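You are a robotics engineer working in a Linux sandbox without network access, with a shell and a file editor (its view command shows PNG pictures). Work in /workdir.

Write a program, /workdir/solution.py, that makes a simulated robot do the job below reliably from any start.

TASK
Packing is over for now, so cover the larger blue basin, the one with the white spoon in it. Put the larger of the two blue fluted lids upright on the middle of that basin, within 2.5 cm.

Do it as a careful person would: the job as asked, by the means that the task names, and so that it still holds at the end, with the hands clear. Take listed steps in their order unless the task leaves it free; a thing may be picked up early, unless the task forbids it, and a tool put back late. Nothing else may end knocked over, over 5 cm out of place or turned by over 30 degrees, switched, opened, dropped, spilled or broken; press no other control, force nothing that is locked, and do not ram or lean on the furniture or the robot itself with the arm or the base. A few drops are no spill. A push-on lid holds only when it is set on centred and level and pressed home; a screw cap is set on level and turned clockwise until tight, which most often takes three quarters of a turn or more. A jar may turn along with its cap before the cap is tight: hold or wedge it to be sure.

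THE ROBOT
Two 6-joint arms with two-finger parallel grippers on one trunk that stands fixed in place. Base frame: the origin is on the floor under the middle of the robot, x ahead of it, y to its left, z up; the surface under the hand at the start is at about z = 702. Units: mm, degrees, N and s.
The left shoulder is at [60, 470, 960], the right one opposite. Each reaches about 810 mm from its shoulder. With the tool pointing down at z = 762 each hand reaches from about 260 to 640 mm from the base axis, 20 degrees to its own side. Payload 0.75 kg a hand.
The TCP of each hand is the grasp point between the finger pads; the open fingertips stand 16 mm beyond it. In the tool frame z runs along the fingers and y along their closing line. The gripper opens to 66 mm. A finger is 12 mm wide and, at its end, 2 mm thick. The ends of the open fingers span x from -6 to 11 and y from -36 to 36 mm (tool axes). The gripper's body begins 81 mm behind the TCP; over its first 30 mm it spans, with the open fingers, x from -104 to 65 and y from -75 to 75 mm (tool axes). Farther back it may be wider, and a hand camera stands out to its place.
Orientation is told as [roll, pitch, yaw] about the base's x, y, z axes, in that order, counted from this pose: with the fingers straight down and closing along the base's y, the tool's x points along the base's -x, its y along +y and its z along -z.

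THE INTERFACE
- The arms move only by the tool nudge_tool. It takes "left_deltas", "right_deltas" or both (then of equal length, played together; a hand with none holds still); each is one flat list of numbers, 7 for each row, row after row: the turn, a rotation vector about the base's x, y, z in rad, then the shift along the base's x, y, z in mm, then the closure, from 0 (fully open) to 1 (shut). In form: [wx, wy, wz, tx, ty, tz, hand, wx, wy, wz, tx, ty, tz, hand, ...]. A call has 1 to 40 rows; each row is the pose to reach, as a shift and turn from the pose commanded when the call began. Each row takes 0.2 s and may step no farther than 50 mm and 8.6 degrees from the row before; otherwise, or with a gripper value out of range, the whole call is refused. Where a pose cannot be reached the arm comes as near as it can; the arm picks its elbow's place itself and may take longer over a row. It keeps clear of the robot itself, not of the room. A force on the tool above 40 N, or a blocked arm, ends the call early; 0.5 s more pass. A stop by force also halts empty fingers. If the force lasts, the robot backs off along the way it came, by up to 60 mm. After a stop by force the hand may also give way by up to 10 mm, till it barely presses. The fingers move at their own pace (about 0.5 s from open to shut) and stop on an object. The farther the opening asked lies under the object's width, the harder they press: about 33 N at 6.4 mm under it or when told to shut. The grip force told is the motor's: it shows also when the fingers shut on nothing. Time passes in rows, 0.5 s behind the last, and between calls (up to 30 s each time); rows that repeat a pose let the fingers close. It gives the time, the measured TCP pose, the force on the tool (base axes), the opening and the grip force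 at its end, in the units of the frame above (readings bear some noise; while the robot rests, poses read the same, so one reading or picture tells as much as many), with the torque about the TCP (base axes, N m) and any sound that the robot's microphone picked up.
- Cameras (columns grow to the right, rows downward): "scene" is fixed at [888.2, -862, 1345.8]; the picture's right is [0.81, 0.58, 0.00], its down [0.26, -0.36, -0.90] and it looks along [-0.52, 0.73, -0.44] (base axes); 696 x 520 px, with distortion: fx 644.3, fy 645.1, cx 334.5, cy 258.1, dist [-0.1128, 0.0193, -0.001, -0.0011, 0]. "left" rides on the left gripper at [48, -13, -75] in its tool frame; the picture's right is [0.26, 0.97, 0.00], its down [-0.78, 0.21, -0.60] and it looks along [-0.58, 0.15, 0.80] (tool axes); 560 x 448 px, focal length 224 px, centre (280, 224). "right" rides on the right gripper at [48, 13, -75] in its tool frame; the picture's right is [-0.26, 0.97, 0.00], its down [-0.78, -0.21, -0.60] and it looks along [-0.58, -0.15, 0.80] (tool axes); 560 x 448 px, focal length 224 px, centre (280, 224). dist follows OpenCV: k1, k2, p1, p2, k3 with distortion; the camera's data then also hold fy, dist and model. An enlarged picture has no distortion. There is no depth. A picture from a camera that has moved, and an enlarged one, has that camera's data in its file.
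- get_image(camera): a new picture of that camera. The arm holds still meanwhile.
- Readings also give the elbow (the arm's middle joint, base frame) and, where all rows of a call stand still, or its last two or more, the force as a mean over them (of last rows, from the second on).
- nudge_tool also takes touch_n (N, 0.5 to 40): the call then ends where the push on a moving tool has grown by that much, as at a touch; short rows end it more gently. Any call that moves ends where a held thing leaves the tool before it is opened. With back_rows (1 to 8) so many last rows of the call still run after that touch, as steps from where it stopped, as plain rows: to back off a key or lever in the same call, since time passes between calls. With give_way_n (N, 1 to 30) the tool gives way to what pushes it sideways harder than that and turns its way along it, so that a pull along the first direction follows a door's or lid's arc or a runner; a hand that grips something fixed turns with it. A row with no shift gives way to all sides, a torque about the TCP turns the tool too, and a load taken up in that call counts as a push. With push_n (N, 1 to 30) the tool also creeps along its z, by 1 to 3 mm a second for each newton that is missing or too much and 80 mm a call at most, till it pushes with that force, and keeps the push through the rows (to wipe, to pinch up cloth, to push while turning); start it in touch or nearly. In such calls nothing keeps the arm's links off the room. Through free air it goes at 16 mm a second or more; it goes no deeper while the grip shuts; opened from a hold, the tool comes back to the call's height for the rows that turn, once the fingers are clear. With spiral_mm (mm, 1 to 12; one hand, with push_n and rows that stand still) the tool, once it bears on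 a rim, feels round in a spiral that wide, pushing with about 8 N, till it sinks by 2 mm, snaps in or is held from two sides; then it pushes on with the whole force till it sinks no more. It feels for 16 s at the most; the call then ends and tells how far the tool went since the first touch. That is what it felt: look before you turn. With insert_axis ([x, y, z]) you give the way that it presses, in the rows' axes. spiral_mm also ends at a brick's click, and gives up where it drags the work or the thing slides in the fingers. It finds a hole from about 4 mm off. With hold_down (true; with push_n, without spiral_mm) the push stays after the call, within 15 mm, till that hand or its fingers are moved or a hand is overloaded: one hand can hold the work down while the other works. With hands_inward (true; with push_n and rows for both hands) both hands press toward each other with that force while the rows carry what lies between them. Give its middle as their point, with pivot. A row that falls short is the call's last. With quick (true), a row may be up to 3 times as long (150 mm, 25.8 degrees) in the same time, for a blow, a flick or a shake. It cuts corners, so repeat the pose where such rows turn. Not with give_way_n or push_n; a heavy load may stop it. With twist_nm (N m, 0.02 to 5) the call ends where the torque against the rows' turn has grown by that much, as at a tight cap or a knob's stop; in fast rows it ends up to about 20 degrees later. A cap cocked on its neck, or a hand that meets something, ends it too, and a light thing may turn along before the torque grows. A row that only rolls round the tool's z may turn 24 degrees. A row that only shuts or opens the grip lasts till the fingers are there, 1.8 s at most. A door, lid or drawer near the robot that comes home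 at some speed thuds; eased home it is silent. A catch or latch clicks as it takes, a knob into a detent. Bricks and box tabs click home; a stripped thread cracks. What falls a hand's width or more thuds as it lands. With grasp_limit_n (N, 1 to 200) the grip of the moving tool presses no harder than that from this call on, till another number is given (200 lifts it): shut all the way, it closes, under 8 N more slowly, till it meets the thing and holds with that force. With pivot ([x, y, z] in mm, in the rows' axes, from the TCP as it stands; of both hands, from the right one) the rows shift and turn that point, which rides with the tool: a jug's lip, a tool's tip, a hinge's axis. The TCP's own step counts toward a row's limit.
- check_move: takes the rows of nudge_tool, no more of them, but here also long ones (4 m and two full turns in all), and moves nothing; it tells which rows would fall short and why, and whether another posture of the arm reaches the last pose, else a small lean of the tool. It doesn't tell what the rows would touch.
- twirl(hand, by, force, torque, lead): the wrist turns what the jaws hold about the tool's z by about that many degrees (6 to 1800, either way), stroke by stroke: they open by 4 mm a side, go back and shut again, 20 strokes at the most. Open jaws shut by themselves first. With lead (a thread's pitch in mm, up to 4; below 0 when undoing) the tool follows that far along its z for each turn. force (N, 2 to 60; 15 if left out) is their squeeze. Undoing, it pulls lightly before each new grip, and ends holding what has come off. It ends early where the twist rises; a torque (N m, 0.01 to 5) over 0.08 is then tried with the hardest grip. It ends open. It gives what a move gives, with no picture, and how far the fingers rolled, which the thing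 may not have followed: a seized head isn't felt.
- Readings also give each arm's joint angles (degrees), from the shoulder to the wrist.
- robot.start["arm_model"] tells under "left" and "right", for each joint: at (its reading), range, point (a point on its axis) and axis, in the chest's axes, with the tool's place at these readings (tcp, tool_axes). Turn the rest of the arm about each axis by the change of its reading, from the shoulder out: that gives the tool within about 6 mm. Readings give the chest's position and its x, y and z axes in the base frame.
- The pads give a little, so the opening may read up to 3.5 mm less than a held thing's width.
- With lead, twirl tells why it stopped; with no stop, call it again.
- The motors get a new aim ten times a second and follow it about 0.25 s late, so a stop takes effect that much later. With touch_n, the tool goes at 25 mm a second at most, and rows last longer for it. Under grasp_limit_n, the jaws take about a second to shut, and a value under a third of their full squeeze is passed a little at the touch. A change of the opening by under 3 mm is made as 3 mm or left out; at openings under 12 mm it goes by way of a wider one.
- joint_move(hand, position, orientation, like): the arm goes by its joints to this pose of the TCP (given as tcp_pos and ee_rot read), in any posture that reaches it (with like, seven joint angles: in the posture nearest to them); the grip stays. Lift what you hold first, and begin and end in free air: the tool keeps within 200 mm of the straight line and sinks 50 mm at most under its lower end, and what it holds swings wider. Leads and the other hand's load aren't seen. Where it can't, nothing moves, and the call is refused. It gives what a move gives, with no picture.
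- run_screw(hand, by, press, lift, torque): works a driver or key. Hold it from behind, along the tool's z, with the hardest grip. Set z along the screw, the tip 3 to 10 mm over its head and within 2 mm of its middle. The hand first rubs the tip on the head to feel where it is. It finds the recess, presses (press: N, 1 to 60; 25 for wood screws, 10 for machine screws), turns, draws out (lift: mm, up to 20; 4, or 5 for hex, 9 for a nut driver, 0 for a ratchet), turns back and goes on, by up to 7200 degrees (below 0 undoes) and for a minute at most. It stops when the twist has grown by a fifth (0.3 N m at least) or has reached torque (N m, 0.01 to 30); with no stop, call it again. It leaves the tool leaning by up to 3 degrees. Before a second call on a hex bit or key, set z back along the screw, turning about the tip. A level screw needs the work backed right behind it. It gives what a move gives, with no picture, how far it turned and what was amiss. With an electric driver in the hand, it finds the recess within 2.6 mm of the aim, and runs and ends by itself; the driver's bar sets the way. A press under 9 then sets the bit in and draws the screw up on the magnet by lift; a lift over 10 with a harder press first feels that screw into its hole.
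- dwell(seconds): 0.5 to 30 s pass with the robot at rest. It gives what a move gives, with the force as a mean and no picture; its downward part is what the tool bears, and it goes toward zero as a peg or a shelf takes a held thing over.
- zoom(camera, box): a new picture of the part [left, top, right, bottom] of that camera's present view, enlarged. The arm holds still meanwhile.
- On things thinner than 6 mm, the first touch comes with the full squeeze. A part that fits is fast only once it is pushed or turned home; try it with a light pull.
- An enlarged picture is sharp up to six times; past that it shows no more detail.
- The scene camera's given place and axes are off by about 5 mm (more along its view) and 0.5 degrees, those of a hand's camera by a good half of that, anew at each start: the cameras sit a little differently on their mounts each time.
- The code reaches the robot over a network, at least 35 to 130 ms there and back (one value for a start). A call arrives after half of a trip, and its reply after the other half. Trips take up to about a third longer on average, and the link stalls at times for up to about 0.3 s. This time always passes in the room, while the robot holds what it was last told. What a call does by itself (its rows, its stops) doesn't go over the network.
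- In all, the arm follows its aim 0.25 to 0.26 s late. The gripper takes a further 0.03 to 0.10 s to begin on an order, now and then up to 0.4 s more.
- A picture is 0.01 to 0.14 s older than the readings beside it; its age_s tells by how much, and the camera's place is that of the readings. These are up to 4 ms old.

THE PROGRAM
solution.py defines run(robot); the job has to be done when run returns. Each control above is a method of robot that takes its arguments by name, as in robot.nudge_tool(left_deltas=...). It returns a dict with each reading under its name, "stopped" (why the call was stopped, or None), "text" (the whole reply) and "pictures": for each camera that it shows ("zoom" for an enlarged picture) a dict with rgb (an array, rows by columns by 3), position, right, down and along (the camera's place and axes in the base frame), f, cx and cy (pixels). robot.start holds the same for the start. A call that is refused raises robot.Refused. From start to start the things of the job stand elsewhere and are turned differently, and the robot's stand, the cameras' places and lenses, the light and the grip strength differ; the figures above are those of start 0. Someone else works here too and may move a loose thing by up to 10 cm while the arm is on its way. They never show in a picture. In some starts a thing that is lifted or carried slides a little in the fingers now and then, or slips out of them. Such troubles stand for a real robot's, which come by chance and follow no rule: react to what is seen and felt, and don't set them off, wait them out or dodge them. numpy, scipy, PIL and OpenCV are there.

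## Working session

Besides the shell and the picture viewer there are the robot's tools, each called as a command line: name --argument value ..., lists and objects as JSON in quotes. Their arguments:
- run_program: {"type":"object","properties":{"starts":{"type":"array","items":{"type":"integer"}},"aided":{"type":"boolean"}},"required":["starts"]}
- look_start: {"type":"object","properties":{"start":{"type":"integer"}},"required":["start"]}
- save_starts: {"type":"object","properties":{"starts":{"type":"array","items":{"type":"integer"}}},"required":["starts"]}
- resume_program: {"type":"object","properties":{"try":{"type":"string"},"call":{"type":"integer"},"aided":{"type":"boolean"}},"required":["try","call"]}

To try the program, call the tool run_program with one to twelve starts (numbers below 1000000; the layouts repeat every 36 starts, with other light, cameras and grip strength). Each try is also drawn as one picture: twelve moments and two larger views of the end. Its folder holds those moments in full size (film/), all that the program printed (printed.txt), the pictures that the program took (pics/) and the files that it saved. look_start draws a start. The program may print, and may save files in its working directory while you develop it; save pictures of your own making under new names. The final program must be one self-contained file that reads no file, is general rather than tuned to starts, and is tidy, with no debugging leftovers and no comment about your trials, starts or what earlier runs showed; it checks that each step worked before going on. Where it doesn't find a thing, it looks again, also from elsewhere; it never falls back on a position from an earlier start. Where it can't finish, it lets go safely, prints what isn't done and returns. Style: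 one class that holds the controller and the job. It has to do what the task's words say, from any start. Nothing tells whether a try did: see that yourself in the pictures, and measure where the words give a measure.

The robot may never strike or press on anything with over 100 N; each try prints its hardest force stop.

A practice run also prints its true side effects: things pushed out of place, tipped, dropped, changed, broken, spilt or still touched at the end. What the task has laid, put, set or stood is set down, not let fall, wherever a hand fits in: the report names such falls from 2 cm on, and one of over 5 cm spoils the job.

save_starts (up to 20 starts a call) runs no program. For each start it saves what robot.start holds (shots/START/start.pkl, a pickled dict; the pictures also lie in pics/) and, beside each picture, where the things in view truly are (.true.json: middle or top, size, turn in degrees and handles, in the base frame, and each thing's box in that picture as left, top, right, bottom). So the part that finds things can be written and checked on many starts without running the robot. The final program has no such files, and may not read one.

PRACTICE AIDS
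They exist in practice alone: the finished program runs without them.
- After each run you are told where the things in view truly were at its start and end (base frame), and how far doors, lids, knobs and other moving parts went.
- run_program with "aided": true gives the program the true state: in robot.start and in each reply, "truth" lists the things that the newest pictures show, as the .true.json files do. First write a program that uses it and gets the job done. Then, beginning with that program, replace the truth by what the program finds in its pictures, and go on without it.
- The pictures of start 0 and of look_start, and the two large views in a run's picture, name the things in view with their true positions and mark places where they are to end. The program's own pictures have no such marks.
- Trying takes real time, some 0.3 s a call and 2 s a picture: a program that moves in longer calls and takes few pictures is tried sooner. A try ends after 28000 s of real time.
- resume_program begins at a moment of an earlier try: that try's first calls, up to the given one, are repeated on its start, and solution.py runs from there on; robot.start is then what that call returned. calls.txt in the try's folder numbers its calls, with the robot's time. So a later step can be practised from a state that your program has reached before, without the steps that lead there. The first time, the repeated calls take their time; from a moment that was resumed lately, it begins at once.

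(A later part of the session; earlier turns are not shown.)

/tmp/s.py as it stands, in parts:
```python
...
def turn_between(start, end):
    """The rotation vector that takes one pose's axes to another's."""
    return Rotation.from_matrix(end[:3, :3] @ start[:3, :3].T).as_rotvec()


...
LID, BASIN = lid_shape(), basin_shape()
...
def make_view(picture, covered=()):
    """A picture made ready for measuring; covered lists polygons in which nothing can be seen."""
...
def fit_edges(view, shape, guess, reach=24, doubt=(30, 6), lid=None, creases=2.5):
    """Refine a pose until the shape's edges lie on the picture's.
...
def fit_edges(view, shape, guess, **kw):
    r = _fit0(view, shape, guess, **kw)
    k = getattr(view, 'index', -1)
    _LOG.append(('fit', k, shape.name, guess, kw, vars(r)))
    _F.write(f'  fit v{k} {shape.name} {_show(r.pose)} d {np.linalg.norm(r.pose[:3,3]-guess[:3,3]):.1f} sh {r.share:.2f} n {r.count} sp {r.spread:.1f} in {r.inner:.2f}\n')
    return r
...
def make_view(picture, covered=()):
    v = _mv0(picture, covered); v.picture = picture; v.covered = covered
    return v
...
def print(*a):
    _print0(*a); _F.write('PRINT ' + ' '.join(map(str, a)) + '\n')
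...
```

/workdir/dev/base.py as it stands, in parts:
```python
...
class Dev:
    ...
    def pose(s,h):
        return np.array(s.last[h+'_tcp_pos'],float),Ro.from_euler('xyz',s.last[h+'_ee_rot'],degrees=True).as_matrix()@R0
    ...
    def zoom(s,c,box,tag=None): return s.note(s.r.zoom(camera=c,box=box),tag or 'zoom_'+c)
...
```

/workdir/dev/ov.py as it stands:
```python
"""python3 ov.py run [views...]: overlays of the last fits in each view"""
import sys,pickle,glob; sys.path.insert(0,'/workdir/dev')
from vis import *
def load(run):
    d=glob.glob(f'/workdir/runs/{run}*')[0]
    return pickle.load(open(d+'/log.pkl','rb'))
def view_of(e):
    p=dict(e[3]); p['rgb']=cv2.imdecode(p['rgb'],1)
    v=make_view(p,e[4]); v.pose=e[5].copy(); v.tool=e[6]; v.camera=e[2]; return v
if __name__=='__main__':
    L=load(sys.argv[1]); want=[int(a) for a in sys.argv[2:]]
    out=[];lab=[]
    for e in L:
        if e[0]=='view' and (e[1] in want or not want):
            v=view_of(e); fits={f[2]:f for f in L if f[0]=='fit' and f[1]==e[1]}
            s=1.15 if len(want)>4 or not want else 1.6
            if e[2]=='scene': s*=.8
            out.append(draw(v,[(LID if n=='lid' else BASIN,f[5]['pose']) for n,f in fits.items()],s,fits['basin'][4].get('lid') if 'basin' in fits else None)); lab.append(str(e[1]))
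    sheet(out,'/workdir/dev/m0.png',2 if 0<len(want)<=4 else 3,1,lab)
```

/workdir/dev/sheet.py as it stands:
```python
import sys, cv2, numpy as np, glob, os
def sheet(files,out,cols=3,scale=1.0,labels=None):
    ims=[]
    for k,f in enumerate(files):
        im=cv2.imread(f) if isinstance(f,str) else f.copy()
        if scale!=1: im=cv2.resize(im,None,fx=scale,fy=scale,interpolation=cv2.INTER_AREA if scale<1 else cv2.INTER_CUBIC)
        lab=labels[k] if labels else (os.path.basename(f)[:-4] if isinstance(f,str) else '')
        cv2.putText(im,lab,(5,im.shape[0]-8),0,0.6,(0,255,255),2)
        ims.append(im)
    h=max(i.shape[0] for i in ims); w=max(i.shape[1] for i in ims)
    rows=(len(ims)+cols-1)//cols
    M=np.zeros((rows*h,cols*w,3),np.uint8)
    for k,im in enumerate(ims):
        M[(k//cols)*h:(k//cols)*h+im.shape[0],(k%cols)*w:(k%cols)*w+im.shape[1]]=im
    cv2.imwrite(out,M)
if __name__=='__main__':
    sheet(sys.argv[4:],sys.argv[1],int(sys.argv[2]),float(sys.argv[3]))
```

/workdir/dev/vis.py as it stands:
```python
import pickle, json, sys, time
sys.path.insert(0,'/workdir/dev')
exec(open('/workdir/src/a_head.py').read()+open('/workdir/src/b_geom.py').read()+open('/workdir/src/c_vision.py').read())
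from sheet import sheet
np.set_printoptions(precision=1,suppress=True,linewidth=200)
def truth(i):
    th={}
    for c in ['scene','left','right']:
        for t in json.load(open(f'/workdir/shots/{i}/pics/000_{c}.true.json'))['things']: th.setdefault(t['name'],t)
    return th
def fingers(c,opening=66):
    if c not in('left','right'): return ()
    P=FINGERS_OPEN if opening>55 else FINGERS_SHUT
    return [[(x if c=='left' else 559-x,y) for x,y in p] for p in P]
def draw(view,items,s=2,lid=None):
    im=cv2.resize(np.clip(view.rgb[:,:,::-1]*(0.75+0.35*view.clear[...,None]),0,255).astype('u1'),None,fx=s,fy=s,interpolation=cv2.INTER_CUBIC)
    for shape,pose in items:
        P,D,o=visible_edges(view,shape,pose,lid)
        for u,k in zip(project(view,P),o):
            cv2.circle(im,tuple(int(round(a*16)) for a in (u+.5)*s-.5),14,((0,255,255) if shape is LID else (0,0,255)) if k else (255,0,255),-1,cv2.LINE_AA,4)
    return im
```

```bash
cd /workdir && grep -v "^look\|^> \|^<" runs/007_start33/trace.txt | cut -c1-170; for s in 3 26; do echo == $s; grep -v "^PRINT\|^  File\|~\|^    [rihsC_]" runs/007_start$s/trace.txt | tail -14 | cut -c1-170; done
```

```text
    glide right to [ 340. -440. 1030.] way [  50.7 -450.7   50.2] err [  0.2  -0.3 -11.8] [-1.5 -0.6  0.3] F [-0.1, 0.6, -7.4] op 66.0 
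    glide left to [ 337.   74. 1012.] way [  19.3 -404.2   44. ] err [-1.7  0.6 10.1] [-0.9 -0.7 -0.1] F [-11.8, 16.8, -6.3] op 66.0 
  fit v3 basin [330.6  53.9 706.9] yaw 2.6 tilt [-2.6  1.7] d 21.7 sh 0.98 n 138 sp 0.5 in 1.00
    glide left to [245. 432. 982.] way [-93.7 358.6 -19.9] err [ 3.2 -0.1 -1.7] [ 0.4 -0.3 -0. ] F [8.6, -2.0, 1.4] op 66.0 
  fit v7 lid [284.8 404.  705.5] yaw 3.1 tilt [-0.1 -1.8] d 48.7 sh 0.74 n 128 sp 1.0 in 0.47
    glide left to [277.6 401.8 986.2] way [ 35.8 -30.3   2.5] err [-1.2 -0.4  2.1] [-0.1 -0.5  0.3] F [-9.3, 3.4, -3.0] op 66.0 
  fit v8 lid [272.  402.8 703.6] yaw 3.3 tilt [-0.1  0. ] d 4.3 sh 0.84 n 131 sp 0.6 in 0.60
    glide left to [273.7 400.8 865.6] way [  -5.1   -1.4 -118.5] err [ 3.1 -0.4  2.5] [-0.3 -0.9  0.3] F [0.6, 0.3, 7.7] op 66.0 
    glide left to [273.7 400.8 865.6] way [ 3.1 -0.4  2.5] err [-1.9  0.9 -2.2] [ 0.5  0.8 -0.5] F [1.8, -1.7, -8.1] op 66.0 
    glide left to [273.7 400.8 865.6] way [-1.9  0.9 -2.2] err [-0.6  0.3  1.7] [-0.1 -0.1  0.2] F [-8.5, 3.8, -0.5] op 66.0 
  fit v9 lid [273.1 406.5 703.1] yaw 4.3 tilt [ 0.6 -0. ] d 3.4 sh 0.96 n 121 sp 0.3 in 0.54
    glide left to [274.7 402.4 790.1] way [  0.4   1.9 -73.8] err [ 4.7 -1.1  1.7] [ 0.  -0.5  0.4] F [1.8, -1.6, 7.2] op 66.0 
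    glide left to [274.7 402.4 790.1] way [ 4.7 -1.1  1.7] err [ 2.1 -0.7  0.8] [-0.4 -0.6 -0.2] F [-9.0, 3.6, 2.9] op 66.0 
  fit v10 lid [274.  408.3 703.1] yaw 4.9 tilt [ 0.7 -0.1] d 3.6 sh 0.97 n 100 sp 0.2 in 0.54
    glide left to [275.6 404.8 755.1] way [  3.    1.7 -34.2] err [ 1.1 -0.6 -0.3] [ 0.  -0.3  0. ] F [-8.6, 1.0, 6.1] op 66.0 
    glide left to [275.6 404.8 755.1] way [ 1.1 -0.6 -0.3] err [-0.4  0.5  1. ] [-0.1  0.2 -0.1] F [-3.5, 3.4, 5.3] op 66.0 
  fit v11 lid [274.5 408.3 702.6] yaw 5.1 tilt [0.5 0. ] d 1.3 sh 0.98 n 49 sp 0.2 in 0.38
    glide left to [276.2 405.4 749.6] way [ 0.2  1.1 -4.5] err [-0.8  1.2 -2.7] [0.1 0.5 0.1] F [-12.3, 2.8, 27.4] op 66.0 
    glide left to [279.7 404.9 772.2] way [ 0.  0. 20.] err [ 2.1 -1.5  1.1] [-0.3 -0.2  0.1] F [-1.2, 1.8, -13.1] op 25.2 
  fit v12 lid [278.  412.  720.8] yaw 4.9 tilt [0.2 0.2] d 6.2 sh 0.98 n 48 sp 0.3 in 0.37
    glide left to [312.4 402.5 772.8] way [34.8 -3.9  1.7] err [3.1 0.2 2.5] [ 0.  -0.7 -0. ] F [-9.9, 1.1, 2.6] op 25.2 
    glide left to [312.4 402.5 874.5] way [  3.1   0.2 104.2] err [-0.   0.2  0.9] [ 0.   0.2 -0. ] F [1.4, -1.4, -11.5] op 25.2 
  fit v13 lid [311.9 407.9 823.8] yaw 5.1 tilt [-0.  -0.5] d 1.2 sh 0.98 n 47 sp 0.3 in 0.31
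    glide left to [339.8  61.5 874. ] way [  27.4 -340.8    0.4] err [ 0.2 -2.1 11.4] [-1.3 -0.6  0.1] F [-9.6, 14.6, -0.6] op 25.2 
    glide left to [339.8  61.5 874. ] way [ 0.2 -2.1 11.4] err [ 1.4 -2.6 12.7] [-1.4 -0.8  0.2] F [10.4, -13.9, -3.7] op 25.2 
    glide left to [339.8  61.5 874. ] way [ 1.4 -2.6 12.7] err [-0.8  1.7 -0.6] [ 0.2  0.2 -0.2] F [1.7, -1.2, -7.9] op 25.2 
  fit v14 lid [339.9  65.5 824.9] yaw 2.8 tilt [-0.7 -0.5] d 0.4 sh 0.94 n 46 sp 0.3 in 0.19
    glide right to [ 352.2 -215.4 1072. ] way [ 12.1 225.   25.7] err [-3.9  0.1  7.7] [ 0.4 -0.9  0. ] F [-10.7, -5.2, -2.7] op 66.0 
  fit v15 basin [346.1  63.  708.2] yaw 2.2 tilt [ 0.8 -3.7] d 8.3 sh 0.94 n 122 sp 1.2 in 0.98
  fit v15 lid [338.9  71.5 823.9] yaw 0.9 tilt [ 1.2 -4.9] d 14.5 sh 0.72 n 93 sp 1.5 in 0.52
    glide left to [340.2  60.7 852.8] way [ -0.7   2.2 -24.5] err [ 0.2 -1.9  0.8] [-0.1 -0.1 -0.2] F [1.6, -2.9, 5.1] op 25.2 
    glide left to [340.2  60.7 852.8] way [ 0.2 -1.9  0.8] err [ 1.3 -1.1  1.4] [-0.3 -0.2  0.2] F [-8.7, 11.0, 0.2] op 25.2 
    glide left to [340.2  60.7 852.8] way [ 1.3 -1.1  1.4] err [-2.1  2.2 -2.9] [ 0.4  0.3 -0.3] F [0.5, -0.5, -6.3] op 25.2 
    glide left to [340.2  60.7 852.8] way [-2.1  2.2 -2.9] err [-0.3  0.6  0.2] [ 0.3 -0.1  0. ] F [10.1, -15.4, -2.5] op 25.2 
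  fit v16 lid [342.8  65.9 804.8] yaw 3.2 tilt [-1.5  1.2] d 3.9 sh 0.84 n 43 sp 0.4 in 0.27
  fit v17 basin [346.3  62.  708.8] yaw 2.7 tilt [-0.8 -3.1] d 9.2 sh 0.85 n 119 sp 1.3 in 0.09
  fit v17 lid [339.5  74.2 799.4] yaw 2.4 tilt [ 1.1 -3.7] d 15.4 sh 0.75 n 97 sp 2.0 in 0.43
    glide left to [335.8  60.1 828.8] way [ -4.7  -0.  -23.8] err [-1.6  0.9 -7. ] [ 0.8  0.2 -0.1] F [4.8, -2.7, 12.2] op 25.3 
    glide left to [337.4  59.7 934. ] way [-3.3 -1.6 99.9] err [4.5 2.7 5.9] [-0.7 -0.7  0.1] F [1.3, -0.9, -7.8] op 65.5 
    glide right to [ 340. -440. 1030.] way [ -17.4 -225.7  -35.4] err [ 0.2 -0.6  6.5] [-0.3 -1.3 -0.1] F [-11.9, -0.8, -6.6] op 66.0 
    glide left to [339.1  67.1 956.2] way [ 5.9 11.  25.7] err [0.8 1.8 0.4] [-0.3 -0.5 -0.1] F [0.0, -1.0, -7.6] op 65.5 
  fit v18 basin [322.6  56.  706.1] yaw 2.6 tilt [-1.3  1.5] d 19.9 sh 1.00 n 119 sp 0.4 in 0.97
  fit v18 lid [323.9  58.5 788.9] yaw 3.0 tilt [-1.7  0.8] d 3.9 sh 0.92 n 121 sp 0.3 in 0.42
== 3
> pick ['left', '']
    glide left to [280.  367.9 955.6] way [-55.4  89.1 -23.4] err [-0.   0.4 -1.8] [-0.1  0.2 -0.2] F [12.0, -1.9, 2.3] op 66.0 
look v8 left t 24.2
  fit v8 lid [335.6 282.6 697.6] yaw 1.5 tilt [1.2 0.8] d 12.2 sh 0.99 n 137 sp 0.7 in 0.61
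    glide left to [309.6 325.3 848.9] way [  29.6  -42.2 -108.5] err [ 0.3 -1.3  1.3] [-0.2 -0.2 -0. ] F [-9.3, 5.8, 4.8] op 66.0 
look v9 left t 28.0
  fit v9 lid [336.2 278.4 700.2] yaw 1.1 tilt [ 0.4 -0.3] d 3.2 sh 0.95 n 79 sp 0.3 in 0.56
    glide left to [324.5 295.5 782.9] way [ 15.2 -31.1 -64.7] err [2.1 0.6 1.8] [ 0.2 -0.3  0.2] F [-8.3, 4.4, 5.2] op 66.0 
look v10 left t 30.9
  fit v10 lid [327.2 280.9 697.5] yaw 0.9 tilt [1.8 2.4] d 9.5 sh 1.00 n 39 sp 0.2 in 0.47
  fit v10 lid [328.5 284.3 702. ] yaw 30.0 tilt [0. 0.] d 0.0 sh 0.00 n 0 sp inf in 0.00
  fit v10 lid [237.2 293.8 707. ] yaw -34.6 tilt [0.1 0.5] d 11.0 sh 0.31 n 8 sp 2.3 in 0.25
RuntimeError: the lid is no longer under the hand

== 26
    glide right to [315.6  99.1 789.5] way [ 15.   20.3 -67. ] err [-0.7  0.6 -2.8] [-0.6  0.4  0.1] F [-9.8, -21.6, 4.1] op 65.9 
look v21 right t 110.0
  fit v21 lid [324.  112.6 704.8] yaw -2.9 tilt [-0.9  0. ] d 0.5 sh 0.98 n 45 sp 0.2 in 0.42
    glide right to [322.5 111.5 757.1] way [  6.2  13.  -35.2] err [ 0.7  0.3 -2.6] [-0.5  0.3  0.1] F [-11.5, -25.0, 7.0] op 65.9 
    glide right to [322.5 111.5 757.1] way [ 0.7  0.3 -2.6] err [-0.4 -2.3 -2.5] [-0.2 -0.  -0. ] F [-13.0, -26.6, 7.4] op 65.9 
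    glide right to [322.5 111.5 757.1] way [-0.4 -2.3 -2.5] err [-0.6 -2.1 -2.5] [-0.1  0.1 -0.1] F [8.4, 20.3, -2.9] op 65.9 
    glide right to [322.5 111.5 757.1] way [-0.6 -2.1 -2.5] err [-0.7 -2.  -2.5] [-0.4  0.2 -0.1] F [10.9, 25.8, -3.1] op 65.9 
    glide right to [322.5 111.5 757.1] way [-0.7 -2.  -2.5] err [-0.9 -1.  -2.7] [-0.4  0.2 -0.1] F [9.4, 22.8, -2.6] op 65.9 
look v22 right t 117.4
  fit v22 lid [322.6 118.4 704.9] yaw -3.8 tilt [-0.2 -1.2] d 4.7 sh 0.66 n 21 sp 0.5 in 0.28
  fit v22 lid [327.3 132.4 704.7] yaw -21.6 tilt [ 0.3 -0.2] d 4.9 sh 0.10 n 5 sp 1.0 in 0.17
  fit v22 lid [288.   35.5 690.1] yaw 69.9 tilt [2.1 8.2] d 20.6 sh 0.23 n 11 sp 3.8 in 0.22
RuntimeError: the lid is no longer under the hand
```

```bash
cd /workdir/dev && cat > ov2.py <<'E'
"""python3 ov2.py cols scale run:view ..."""
from ov import *
out=[];lab=[]
for a in sys.argv[3:]:
    r,ks=a.split(':'); L=load(r)
    V=[e for e in L if e[0]=='view']
    for k in ks.split(','):
        e=V[int(k)]; v=view_of(e); fits={}
        for f in L:
            if f[0]=='fit' and f[1]==e[1] and (f[2] not in fits or f[5]['share']*f[5]['count']>fits[f[2]][5]['share']*fits[f[2]][5]['count']): fits[f[2]]=f
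        s=float(sys.argv[2])*(.8 if e[2]=='scene' else 1)
        out.append(draw(v,[(LID if n=='lid' else BASIN,f[5]['pose']) for n,f in fits.items()],s,fits['basin'][4].get('lid') if 'basin' in fits else None)); lab.append(f'{r}:{e[1]}')
sheet(out,'/workdir/dev/m0.png',int(sys.argv[1]),1,lab)
E
python3 ov2.py 3 1.1 007_start33:15,17,18 007_start3/:10 007_start26:22 007_start11:-1 007_start0:-1 007_start7:-1 007_start21:-1; ls ../runs/007_start33/pics | grep zoom; for s in 0 7 11 21; do echo == $s; grep "fit\|glide" ../runs/007_start$s/trace.txt | tail -6 | cut -c1-140; done
```

```text
046_zoom.json
046_zoom.png
054_zoom.json
054_zoom.png
063_zoom.json
063_zoom.png
== 0
  fit v9 lid [327.3 130.7 701.2] yaw 0.1 tilt [ 0.3 -0.8] d 2.9 sh 0.98 n 82 sp 0.4 in 0.31
    glide right to [314.6 111.6 783.1] way [ 13.   30.3 -65.3] err [-0.3 -2.5 -5.1] [-1.1  0.4  0.1] F [-1.2, -4.8, 5.1] op 66.0 
    glide right to [314.6 111.6 783.1] way [-0.3 -2.5 -5.1] err [-0.   1.8  1.1] [ 0.2 -0.1  0.1] F [-7.6, -18.6, 4.0] op 66.0 
  fit v10 lid [325.7 176.7 717.8] yaw 3.0 tilt [-0.9 -1.6] d 49.7 sh 0.13 n 8 sp 26.4 in 0.02
  fit v10 lid [359.5  -5.6 710.9] yaw -92.1 tilt [-0.5 -1.6] d 13.7 sh 0.84 n 36 sp 3.2 in 0.12
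  fit v10 lid [299.2  30.5 715.8] yaw -0.8 tilt [-0.7 -0.3] d 20.2 sh 0.92 n 36 sp 1.2 in 0.35
== 7
    glide left to [412.9 215.6 859.3] way [ 3.4 -2.1  3.6] err [ 0.1 -0.1  0.7] [-0.  -0.2  0.1] F [-12.9, 7.2, 0.3] op 66.0 
  fit v9 lid [426.9 191.7 699.4] yaw -1.5 tilt [-0.1 -0. ] d 1.3 sh 0.99 n 132 sp 0.3 in 0.52
    glide left to [422.2 200.3 785.5] way [  9.4 -15.4 -73.1] err [ 1.2 -1.3  1.5] [ 0.  -0.1 -0.1] F [-10.3, 7.5, 5.8] op 66.0 
  fit v10 lid [421.  182.7 693.5] yaw 4.2 tilt [0.8 1.6] d 12.5 sh 0.20 n 11 sp 2.7 in 0.12
  fit v10 lid [434.5 232.3 693.3] yaw 38.5 tilt [ 0.4 -0.2] d 20.8 sh 0.25 n 11 sp 0.9 in 0.16
  fit v10 lid [543.  238.8 702.9] yaw 1.5 tilt [ 3.  -5.4] d 10.6 sh 0.48 n 28 sp 1.1 in 0.09
== 11
    glide right to [301.7 -76.6 791.6] way [  1.5   0.5 -75.4] err [1.1 3.9 1.9] [ 0.1  0.2 -0.1] F [1.9, 4.8, 5.7] op 66.0 
    glide right to [301.7 -76.6 791.6] way [1.1 3.9 1.9] err [1.9 3.2 4. ] [ 0.4 -0.5  0.3] F [-9.2, -14.5, 3.4] op 66.0 
    glide right to [301.7 -76.6 791.6] way [1.9 3.2 4. ] err [-0.4 -0.7  0.1] [ 0.1  0.  -0. ] F [-3.0, -2.6, -6.0] op 66.0 
  fit v10 lid [309.9 -89.  715.4] yaw -0.9 tilt [-0.1 -0.3] d 17.5 sh 0.14 n 13 sp 5.1 in 0.09
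  fit v10 lid [ 318.8 -165.   701.7] yaw -1.7 tilt [-0.6  0.2] d 11.5 sh 0.61 n 37 sp 2.0 in 0.49
  fit v10 lid [ 236.  -170.7  695.2] yaw -30.2 tilt [0.9 0.2] d 10.0 sh 0.10 n 7 sp 11.1 in 0.19
== 21
  fit v9 lid [379.   77.4 707.2] yaw 0.8 tilt [ 0.9 -0.3] d 3.7 sh 0.96 n 130 sp 0.3 in 0.49
    glide right to [370.6  61.4 791.2] way [ 14.7  17.8 -69.1] err [-0.3  0.  -4.9] [-0.3  0.4 -0.3] F [-12.3, -19.8, 4.4] op 66.0 
    glide right to [370.6  61.4 791.2] way [-0.3  0.  -4.9] err [ 0.5  0.  -0.3] [-0.3 -0.1  0.2] F [-10.4, -16.4, 3.5] op 66.0 
  fit v10 lid [377.4  75.6 709.6] yaw 10.2 tilt [-0.2  1. ] d 3.2 sh 0.36 n 16 sp 6.7 in 0.04
  fit v10 lid [366.7 -50.5 715.2] yaw -89.8 tilt [ 0.9 -0.3] d 22.5 sh 0.97 n 38 sp 6.6 in 0.08
  fit v10 lid [307.4  -6.9 704.7] yaw -2.4 tilt [-0.2 -5.8] d 21.0 sh 0.54 n 29 sp 11.3 in 0.08Traceback (most recent call last):
  File "/workdir/dev/ov2.py", line 5, in <module>
    r,ks=a.split(':'); L=load(r)
                         ~~~~^^^
  File "/workdir/dev/ov.py", line 6, in load
    return pickle.load(open(d+'/log.pkl','rb'))
                       ~~~~^^^^^^^^^^^^^^^^^^^
FileNotFoundError: [Errno 2] No such file or directory: '/workdir/runs/007_start3/film/log.pkl'
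```

View /workdir/dev/m0.png

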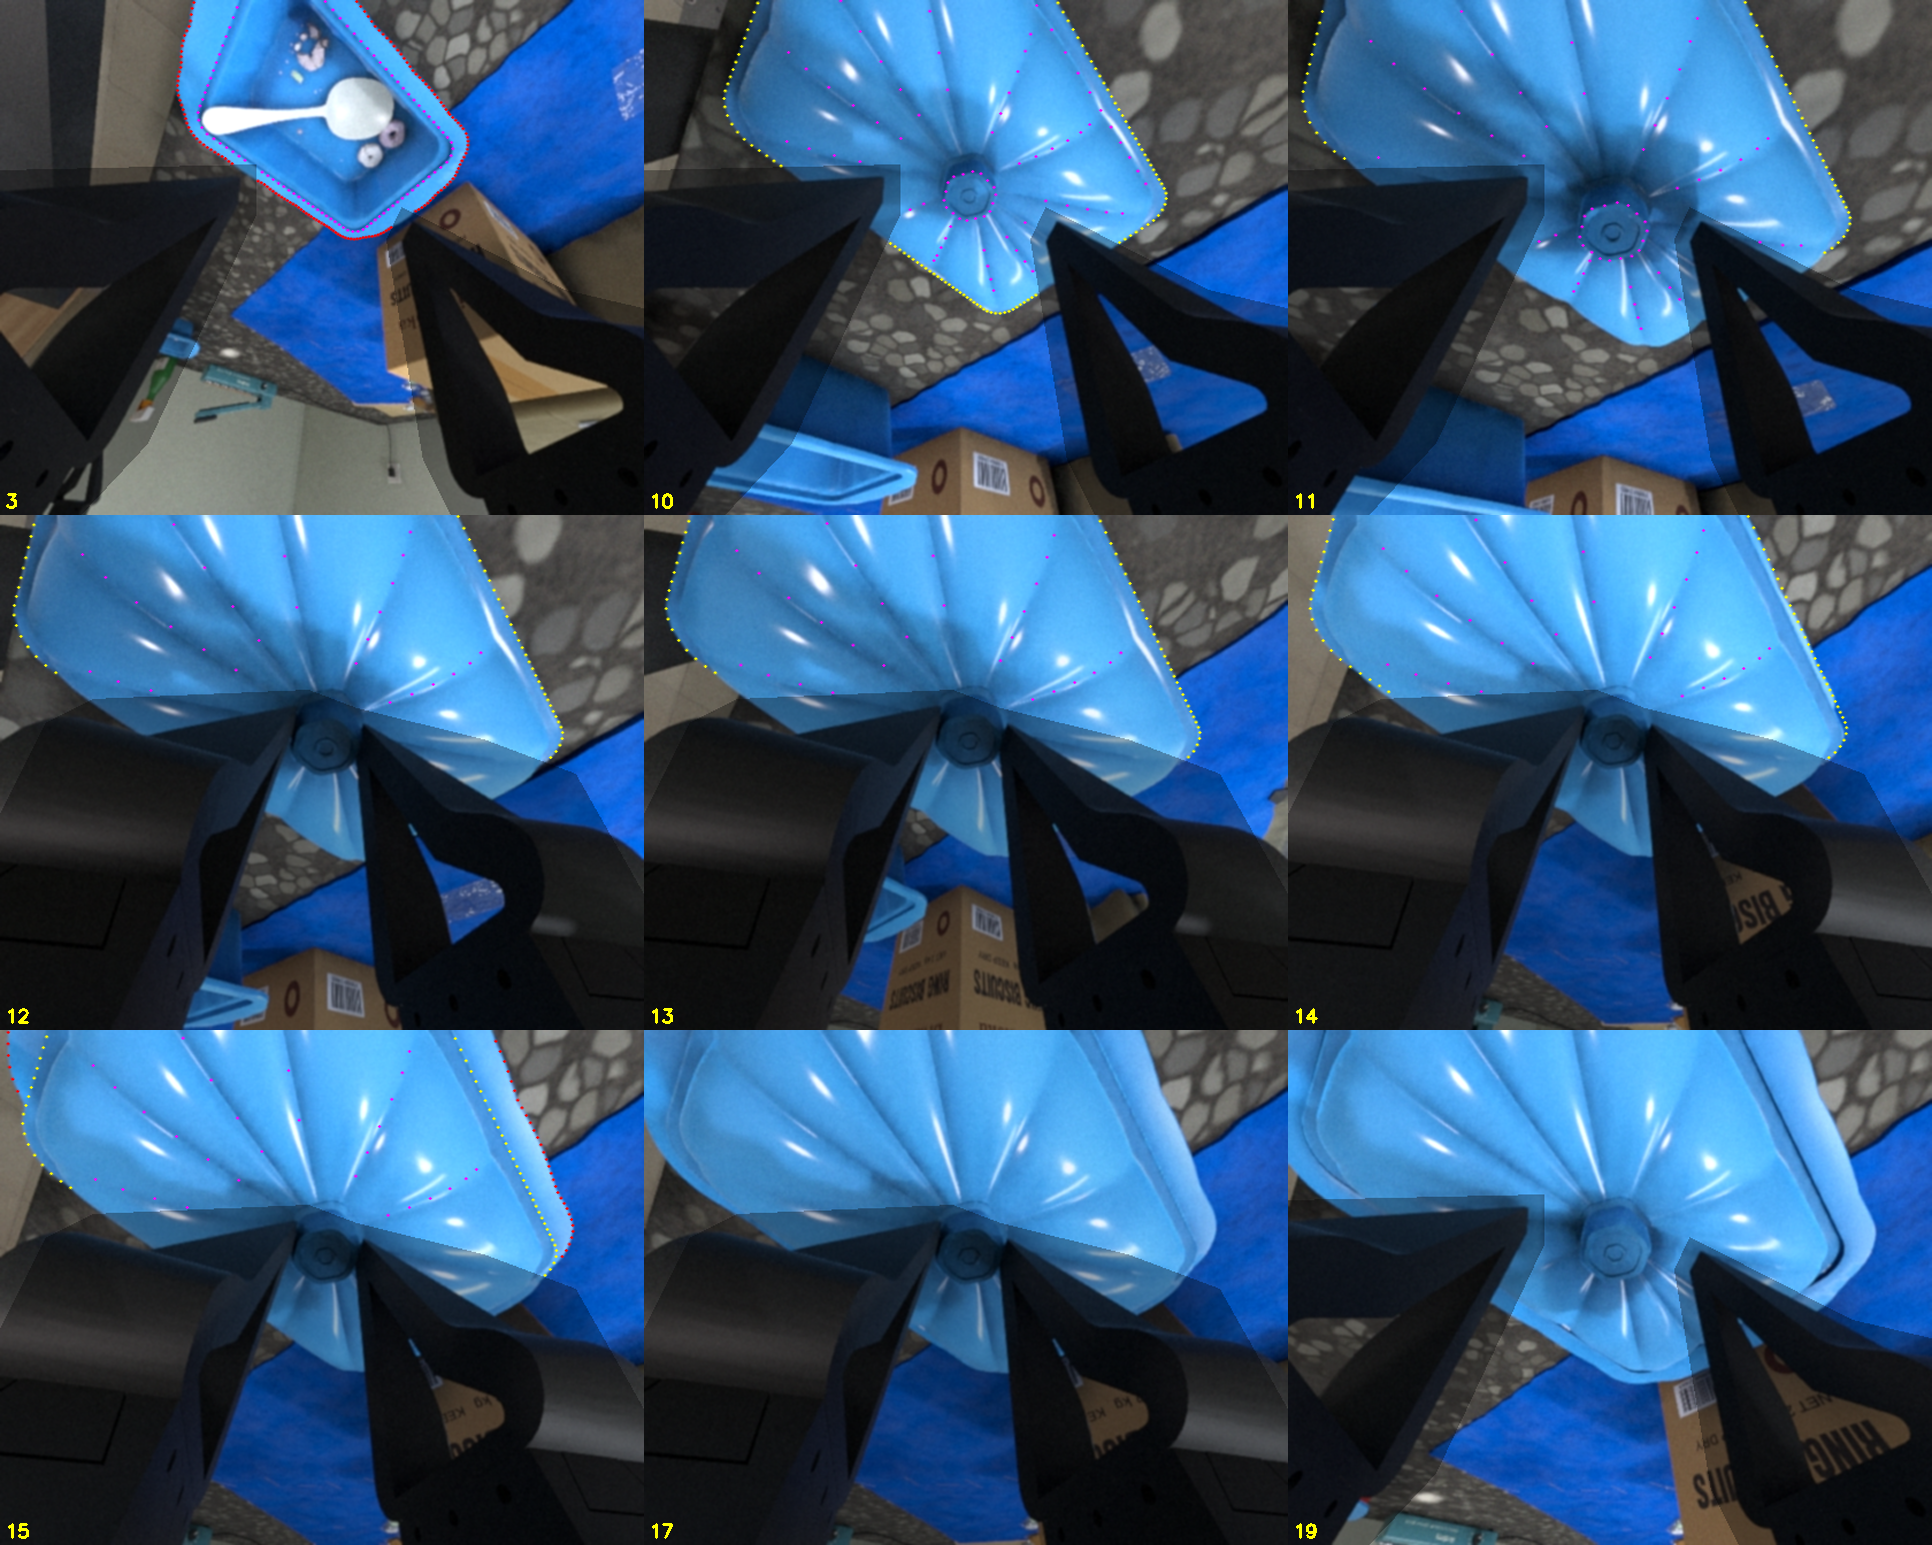

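```bash
cd /workdir/dev && sed -i "s#d=glob.glob(f'/workdir/runs/{run}\*')\[0\]#d=(glob.glob(f'/workdir/runs/{run}')+glob.glob(f'/workdir/runs/{run}*'))[0]#" ov.py && python3 ov2.py 3 1.0 007_start33:15,17,18 007_start3:10 007_start26:22 007_start11:-1 007_start0:-1 && python3 -c "
from sheet import *
import cv2
a=cv2.imread('m0.png')
for k,f in enumerate(['046','054']):
    z=cv2.resize(cv2.imread(f'../runs/007_start33/pics/{f}_zoom.png'),(560,448)); a[896:,560*(k+1):560*(k+2)]=z
cv2.imwrite('m0.png',a)"
```

```text
(no output)
```

View /workdir/dev/m0.png

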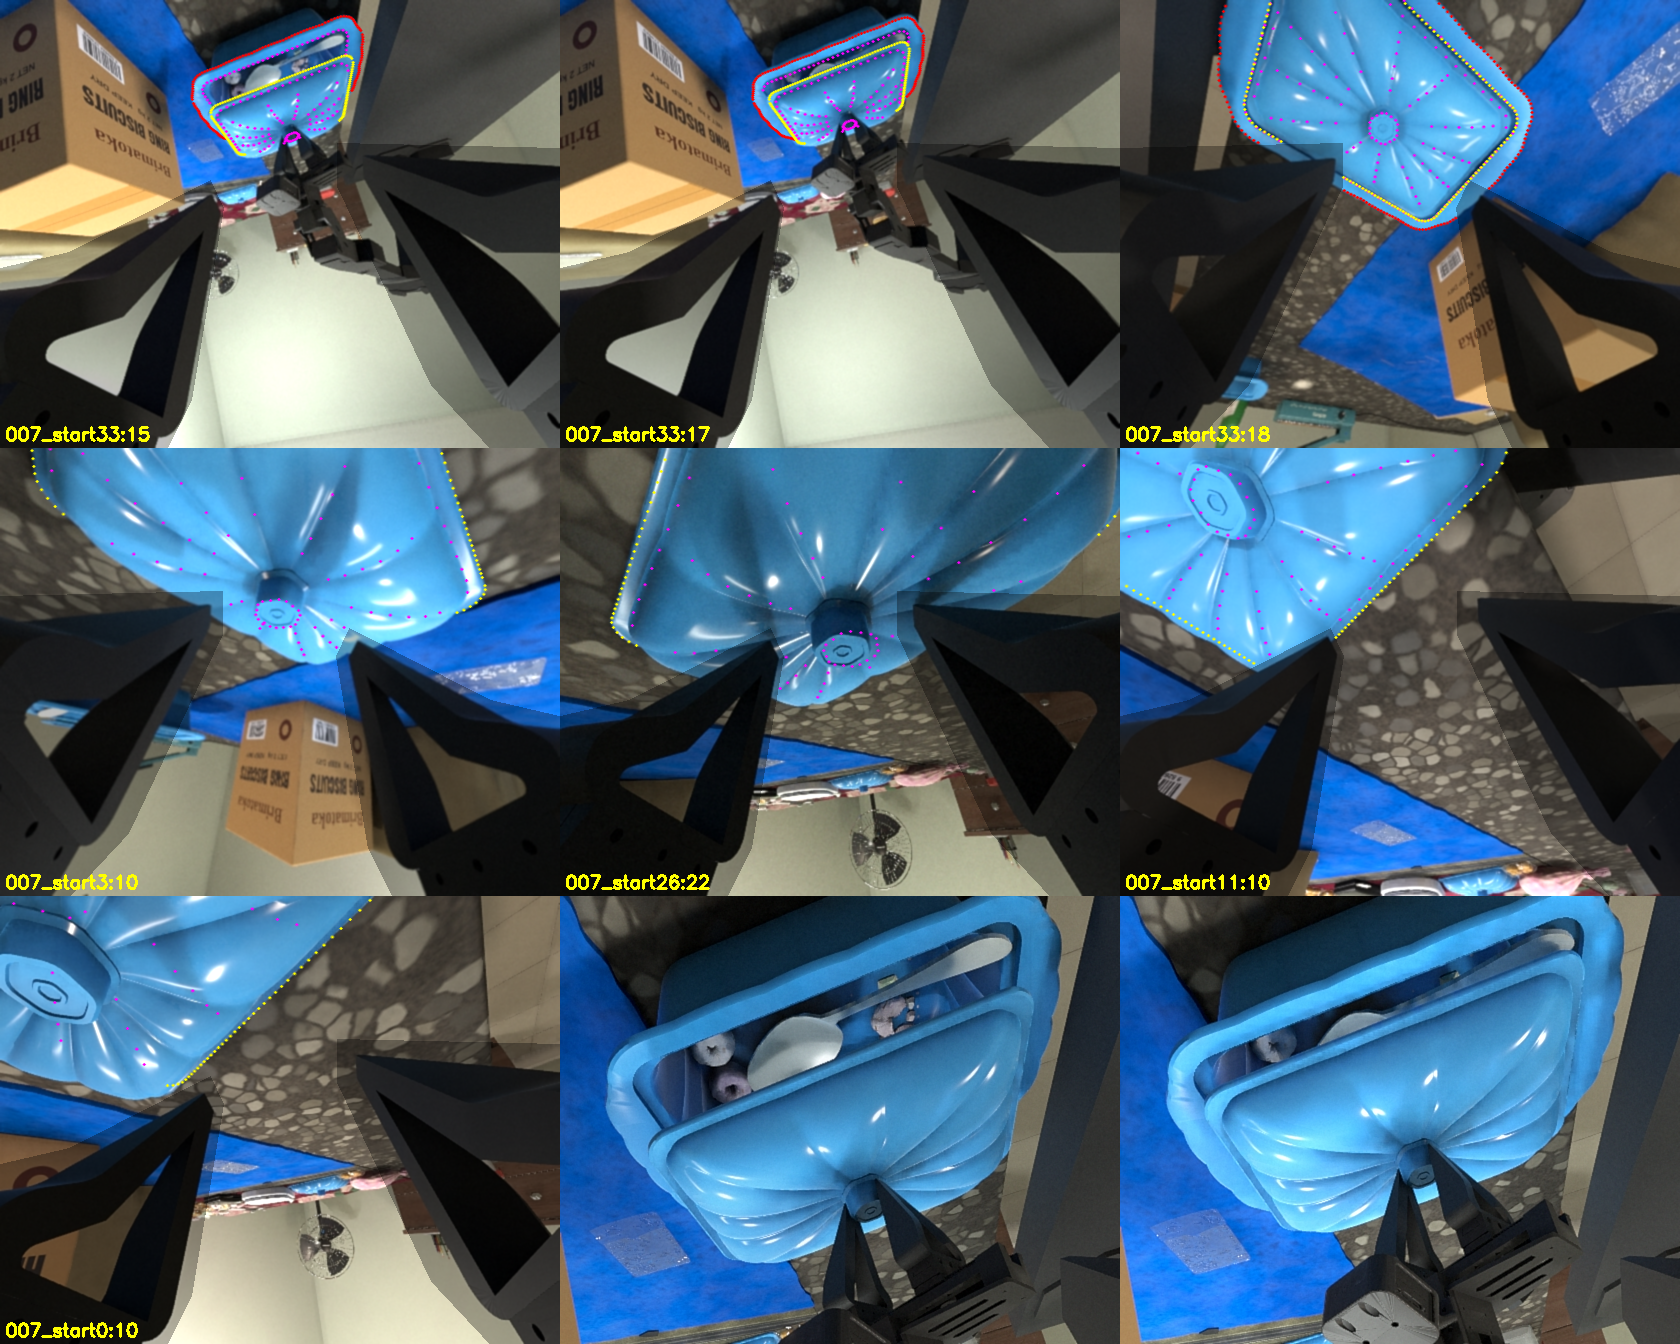

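```bash
cd /workdir/dev && cat ../runs/007_start33/pics/046_zoom.json; echo; ls ../runs/007_start14/pics | grep zoom; cat > t5.py <<'E'
from ov import *
def zoomview(path,ref):
    j=json.load(open(path+'.json')); j=j.get('camera',j) if isinstance(j.get('camera'),dict) else j
    p=dict(j,rgb=cv2.imread(path+'.png')[:,:,::-1]); v=make_view(p); v.pose=ref.pose; return v
out=[]
for run in ('007_start33','007_start14'):
    L=load(run); Z=sorted(glob.glob(f'/workdir/runs/{run}/pics/*zoom.png'))
    ks=[f[1] for f in L if f[0]=='fit' and f[2]=='basin' and 'lid' in f[4]]
    for k,z in zip(ks,Z):
        e=[e for e in L if e[0]=='view' and e[1]==k][0]; v0=view_of(e)
        F={f[2]:f for f in L if f[0]=='fit' and f[1]==k}
        v=zoomview(z[:-4],v0)
        print(run,k,'plain',(np.linalg.inv(F['basin'][5]['pose'])@F['lid'][5]['pose'])[:3,3])
        l=fit_edges(v,LID,F['lid'][5]['pose'],reach=8,doubt=(10,3))
        b=fit_edges(v,BASIN,F['basin'][5]['pose'],reach=8,lid=l.pose)
        rel=np.linalg.inv(b.pose)@l.pose
        print('  zoom',rel[:3,3],np.degrees(turn_between(np.eye(4),rel)),b.pose[:3,3],f'{b.share:.2f} {b.inner:.2f} {l.share:.2f} {l.inner:.2f}', v.rgb.shape)
        out.append(draw(v,[(LID,l.pose),(BASIN,b.pose)],1.5,l.pose))
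sheet(out,'m0.png',2)
E
python3 t5.py; grep "fit\|glide" ../runs/007_start14/trace.txt | tail -22 | cut -c1-150; grep "^< held\|^< pick" ../runs/007_start{14,33,26}/trace.txt | cut -c1-80
```

```text
{"position": [347.9, -303.0, 1084.1], "right": [-0.9711, 0.1368, 0.1954], "down": [0.2145, 0.1423, 0.9663], "along": [0.1044, 0.9803, -0.1676], "f": 597.5, "cx": 280.0, "cy": 544.0, "age_s": 0.016}
056_zoom.json
056_zoom.png
061_zoom.json
061_zoom.png
070_zoom.json
070_zoom.png
007_start33 15 plain [  0.7  10.  115.8]
  zoom [  0.7  11.6 115.4] [ 0.9 -1.5 -0.7] [345.6  62.4 708. ] 0.95 0.56 0.69 0.27 (448, 560, 3)
007_start33 17 plain [-1.3 11.  90.9]
  zoom [-1.7 12.7 90.6] [ 3.  -2.1 -0.9] [345.9  63.3 708.2] 0.82 0.16 0.70 0.35 (448, 560, 3)
007_start14 16 plain [  1.4   3.4 112.9]
  zoom [  1.8   7.  116.6] [ 2.7 -0.2 -8.6] [393.3  58.2 667.9] 0.40 0.26 0.38 0.19 (448, 560, 3)
007_start14 18 plain [-4.5  8.  94.3]
  zoom [-1.5 14.1 96.3] [ 4.1  0.9 -2.9] [393.9  62.4 665.9] 0.38 0.05 0.27 0.17 (448, 560, 3)
  fit v13 lid [361.2 281.  720.9] yaw 4.8 tilt [-0.1 -0.8] d 1.3 sh 0.96 n 48 sp 0.3 in 0.41
    glide left to [364.2 279.5 872.6] way [ 1.4 -0.1 99.6] err [-2.3  2.6 -0.6] [ 0.3  0.3 -0.4] F [1.4, -0.7, -10.8] op 25.1 
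  fit v14 lid [364.  277.9 821.1] yaw 4.7 tilt [-0.3 -0.5] d 0.5 sh 0.98 n 49 sp 0.3 in 0.33
    glide left to [387.1  72.6 872.6] way [  20.6 -204.3   -0.6] err [-2.  -0.3  4.3] [-0.3  0.1 -0.4] F [-11.5, 16.0, -1.4] op 25.1 
    glide left to [387.1  72.6 872.6] way [-2.  -0.3  4.3] err [ 0.3 -0.9  3.7] [-0.8 -0.3 -0.1] F [8.2, -9.9, -3.0] op 25.1 
    glide left to [387.1  72.6 872.6] way [ 0.3 -0.9  3.7] err [ 0.4 -1.   4.2] [-0.6 -0.3  0.2] F [13.2, -17.3, -2.6] op 25.1 
    glide left to [387.1  72.6 872.6] way [ 0.4 -1.   4.2] err [-0.3 -0.5  0.5] [ 0.1 -0.1 -0.1] F [14.5, -17.5, -3.9] op 25.1 
  fit v15 lid [384.9  76.  815. ] yaw 1.5 tilt [-1.1  0.9] d 5.4 sh 0.61 n 33 sp 0.4 in 0.21
    glide right to [ 389.7 -208.7 1068.4] way [ 49.  230.8  23.2] err [-3.4 -0.8  9. ] [ 0.7 -1.5 -0.2] F [-14.1, -5.7, -6.6] op 65.9 
  fit v16 basin [394.   63.9 669.2] yaw 3.9 tilt [-15.2  -7.3] d 36.2 sh 0.48 n 50 sp 3.6 in 0.31
  fit v16 lid [381.4  96.8 776.5] yaw -1.2 tilt [-16.3  -6.3] d 1.7 sh 0.52 n 65 sp 2.1 in 0.23
    glide left to [385.8  70.1 856.6] way [ -1.4  -3.2 -16.5] err [ 1.2 -0.5 -2. ] [ 0.4 -0.1  0.2] F [2.2, -1.7, 5.8] op 25.1 
    glide left to [385.8  70.1 856.6] way [ 1.2 -0.5 -2. ] err [ 0.1 -1.4  1.1] [-0.5 -0.  -0.3] F [-12.4, 14.7, -0.7] op 25.1 
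  fit v17 lid [383.6  74.2 797.6] yaw 1.2 tilt [ 0.8 -0.6] d 2.0 sh 0.83 n 43 sp 0.3 in 0.46
  fit v18 basin [392.9  66.  667.6] yaw 1.4 tilt [-12.1  -1.4] d 36.8 sh 0.59 n 66 sp 3.7 in 0.31
  fit v18 lid [386.1  93.5 758.1] yaw -2.6 tilt [-10.1  -3.5] d 8.7 sh 0.47 n 61 sp 3.2 in 0.30
    glide left to [387.   72.2 835.4] way [  1.3   0.7 -20.1] err [ 0.1 -0.6 -3.6] [ 0.1  0.2 -0. ] F [2.3, -1.5, 12.5] op 25.3 
    glide left to [389.   73.5 935. ] way [  0.1  -1.2 100. ] err [2.2 2.2 3.6] [-0.4 -0.6  0. ] F [3.0, -0.2, -9.9] op 65.9 
    glide right to [ 340. -440. 1030.] way [ -53.8 -232.7  -30.6] err [-0.6 -0.5  5. ] [-0.5 -1.   0.2] F [0.1, 0.5, 3.1] op 65.9 
    glide left to [384.2  74.1 952.5] way [-2.9  3.4 18.4] err [2.  0.8 1.8] [-0.1 -0.5 -0.2] F [13.7, -18.0, -1.1] op 65.9 
  fit v19 basin [371.2  65.5 703.4] yaw 1.7 tilt [-1.6  2.1] d 15.7 sh 0.98 n 117 sp 0.4 in 0.77
  fit v19 lid [373.3  68.3 785.4] yaw 1.2 tilt [-3.4  2.6] d 4.1 sh 0.76 n 98 sp 0.4 in 0.69
../runs/007_start14/trace.txt:< pick [ 3.8 -0.6 52.1] yaw 119.9 tilt [  89.5 -15
../runs/007_start14/trace.txt:< held_lid [ 2.5 -0.8 52.1] yaw 119.8 tilt [  89.5
../runs/007_start14/trace.txt:< held_lid [ 2.6 -1.3 52.1] yaw 119.9 tilt [  89.6
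../runs/007_start14/trace.txt:< held_lid [ 3.7 -0.  57.2] yaw 119.6 tilt [-88.4 
../runs/007_start14/trace.txt:< held_lid [ 2.4 -1.5 57.9] yaw 119.8 tilt [-89.1 
../runs/007_start33/trace.txt:< pick [ 6.  -2.8 49.6] yaw 120.3 tilt [  90.7 -15
../runs/007_start33/trace.txt:< held_lid [ 4.5  3.2 50.3] yaw 120.4 tilt [  91. 
../runs/007_start33/trace.txt:< held_lid [ 5.3  2.4 49.8] yaw 120.5 tilt [  91.2
../runs/007_start33/trace.txt:< held_lid [ 5.6  2.5 49.6] yaw 120.5 tilt [-91.2 
../runs/007_start33/trace.txt:< held_lid [ 3.5  5.2 47.8] yaw 120.0 tilt [-89.2 
../runs/007_start26/trace.txt:< pick [ 7.4 -2.9 51.1] yaw 120.0 tilt [  89.9 -15
../runs/007_start26/trace.txt:< held_lid [ 3.4 -2.9 51.1] yaw 120.0 tilt [  89.9
../runs/007_start26/trace.txt:< held_lid [ 3.8 -3.1 51.1] yaw 119.9 tilt [  89.6
../runs/007_start26/trace.txt:< held_lid [ 3.7 -2.1 55.8] yaw 118.1 tilt [  84.8
../runs/007_start26/trace.txt:< held_lid [ 3.8 -2.4 56.2] yaw 118.2 tilt [  84.9
```

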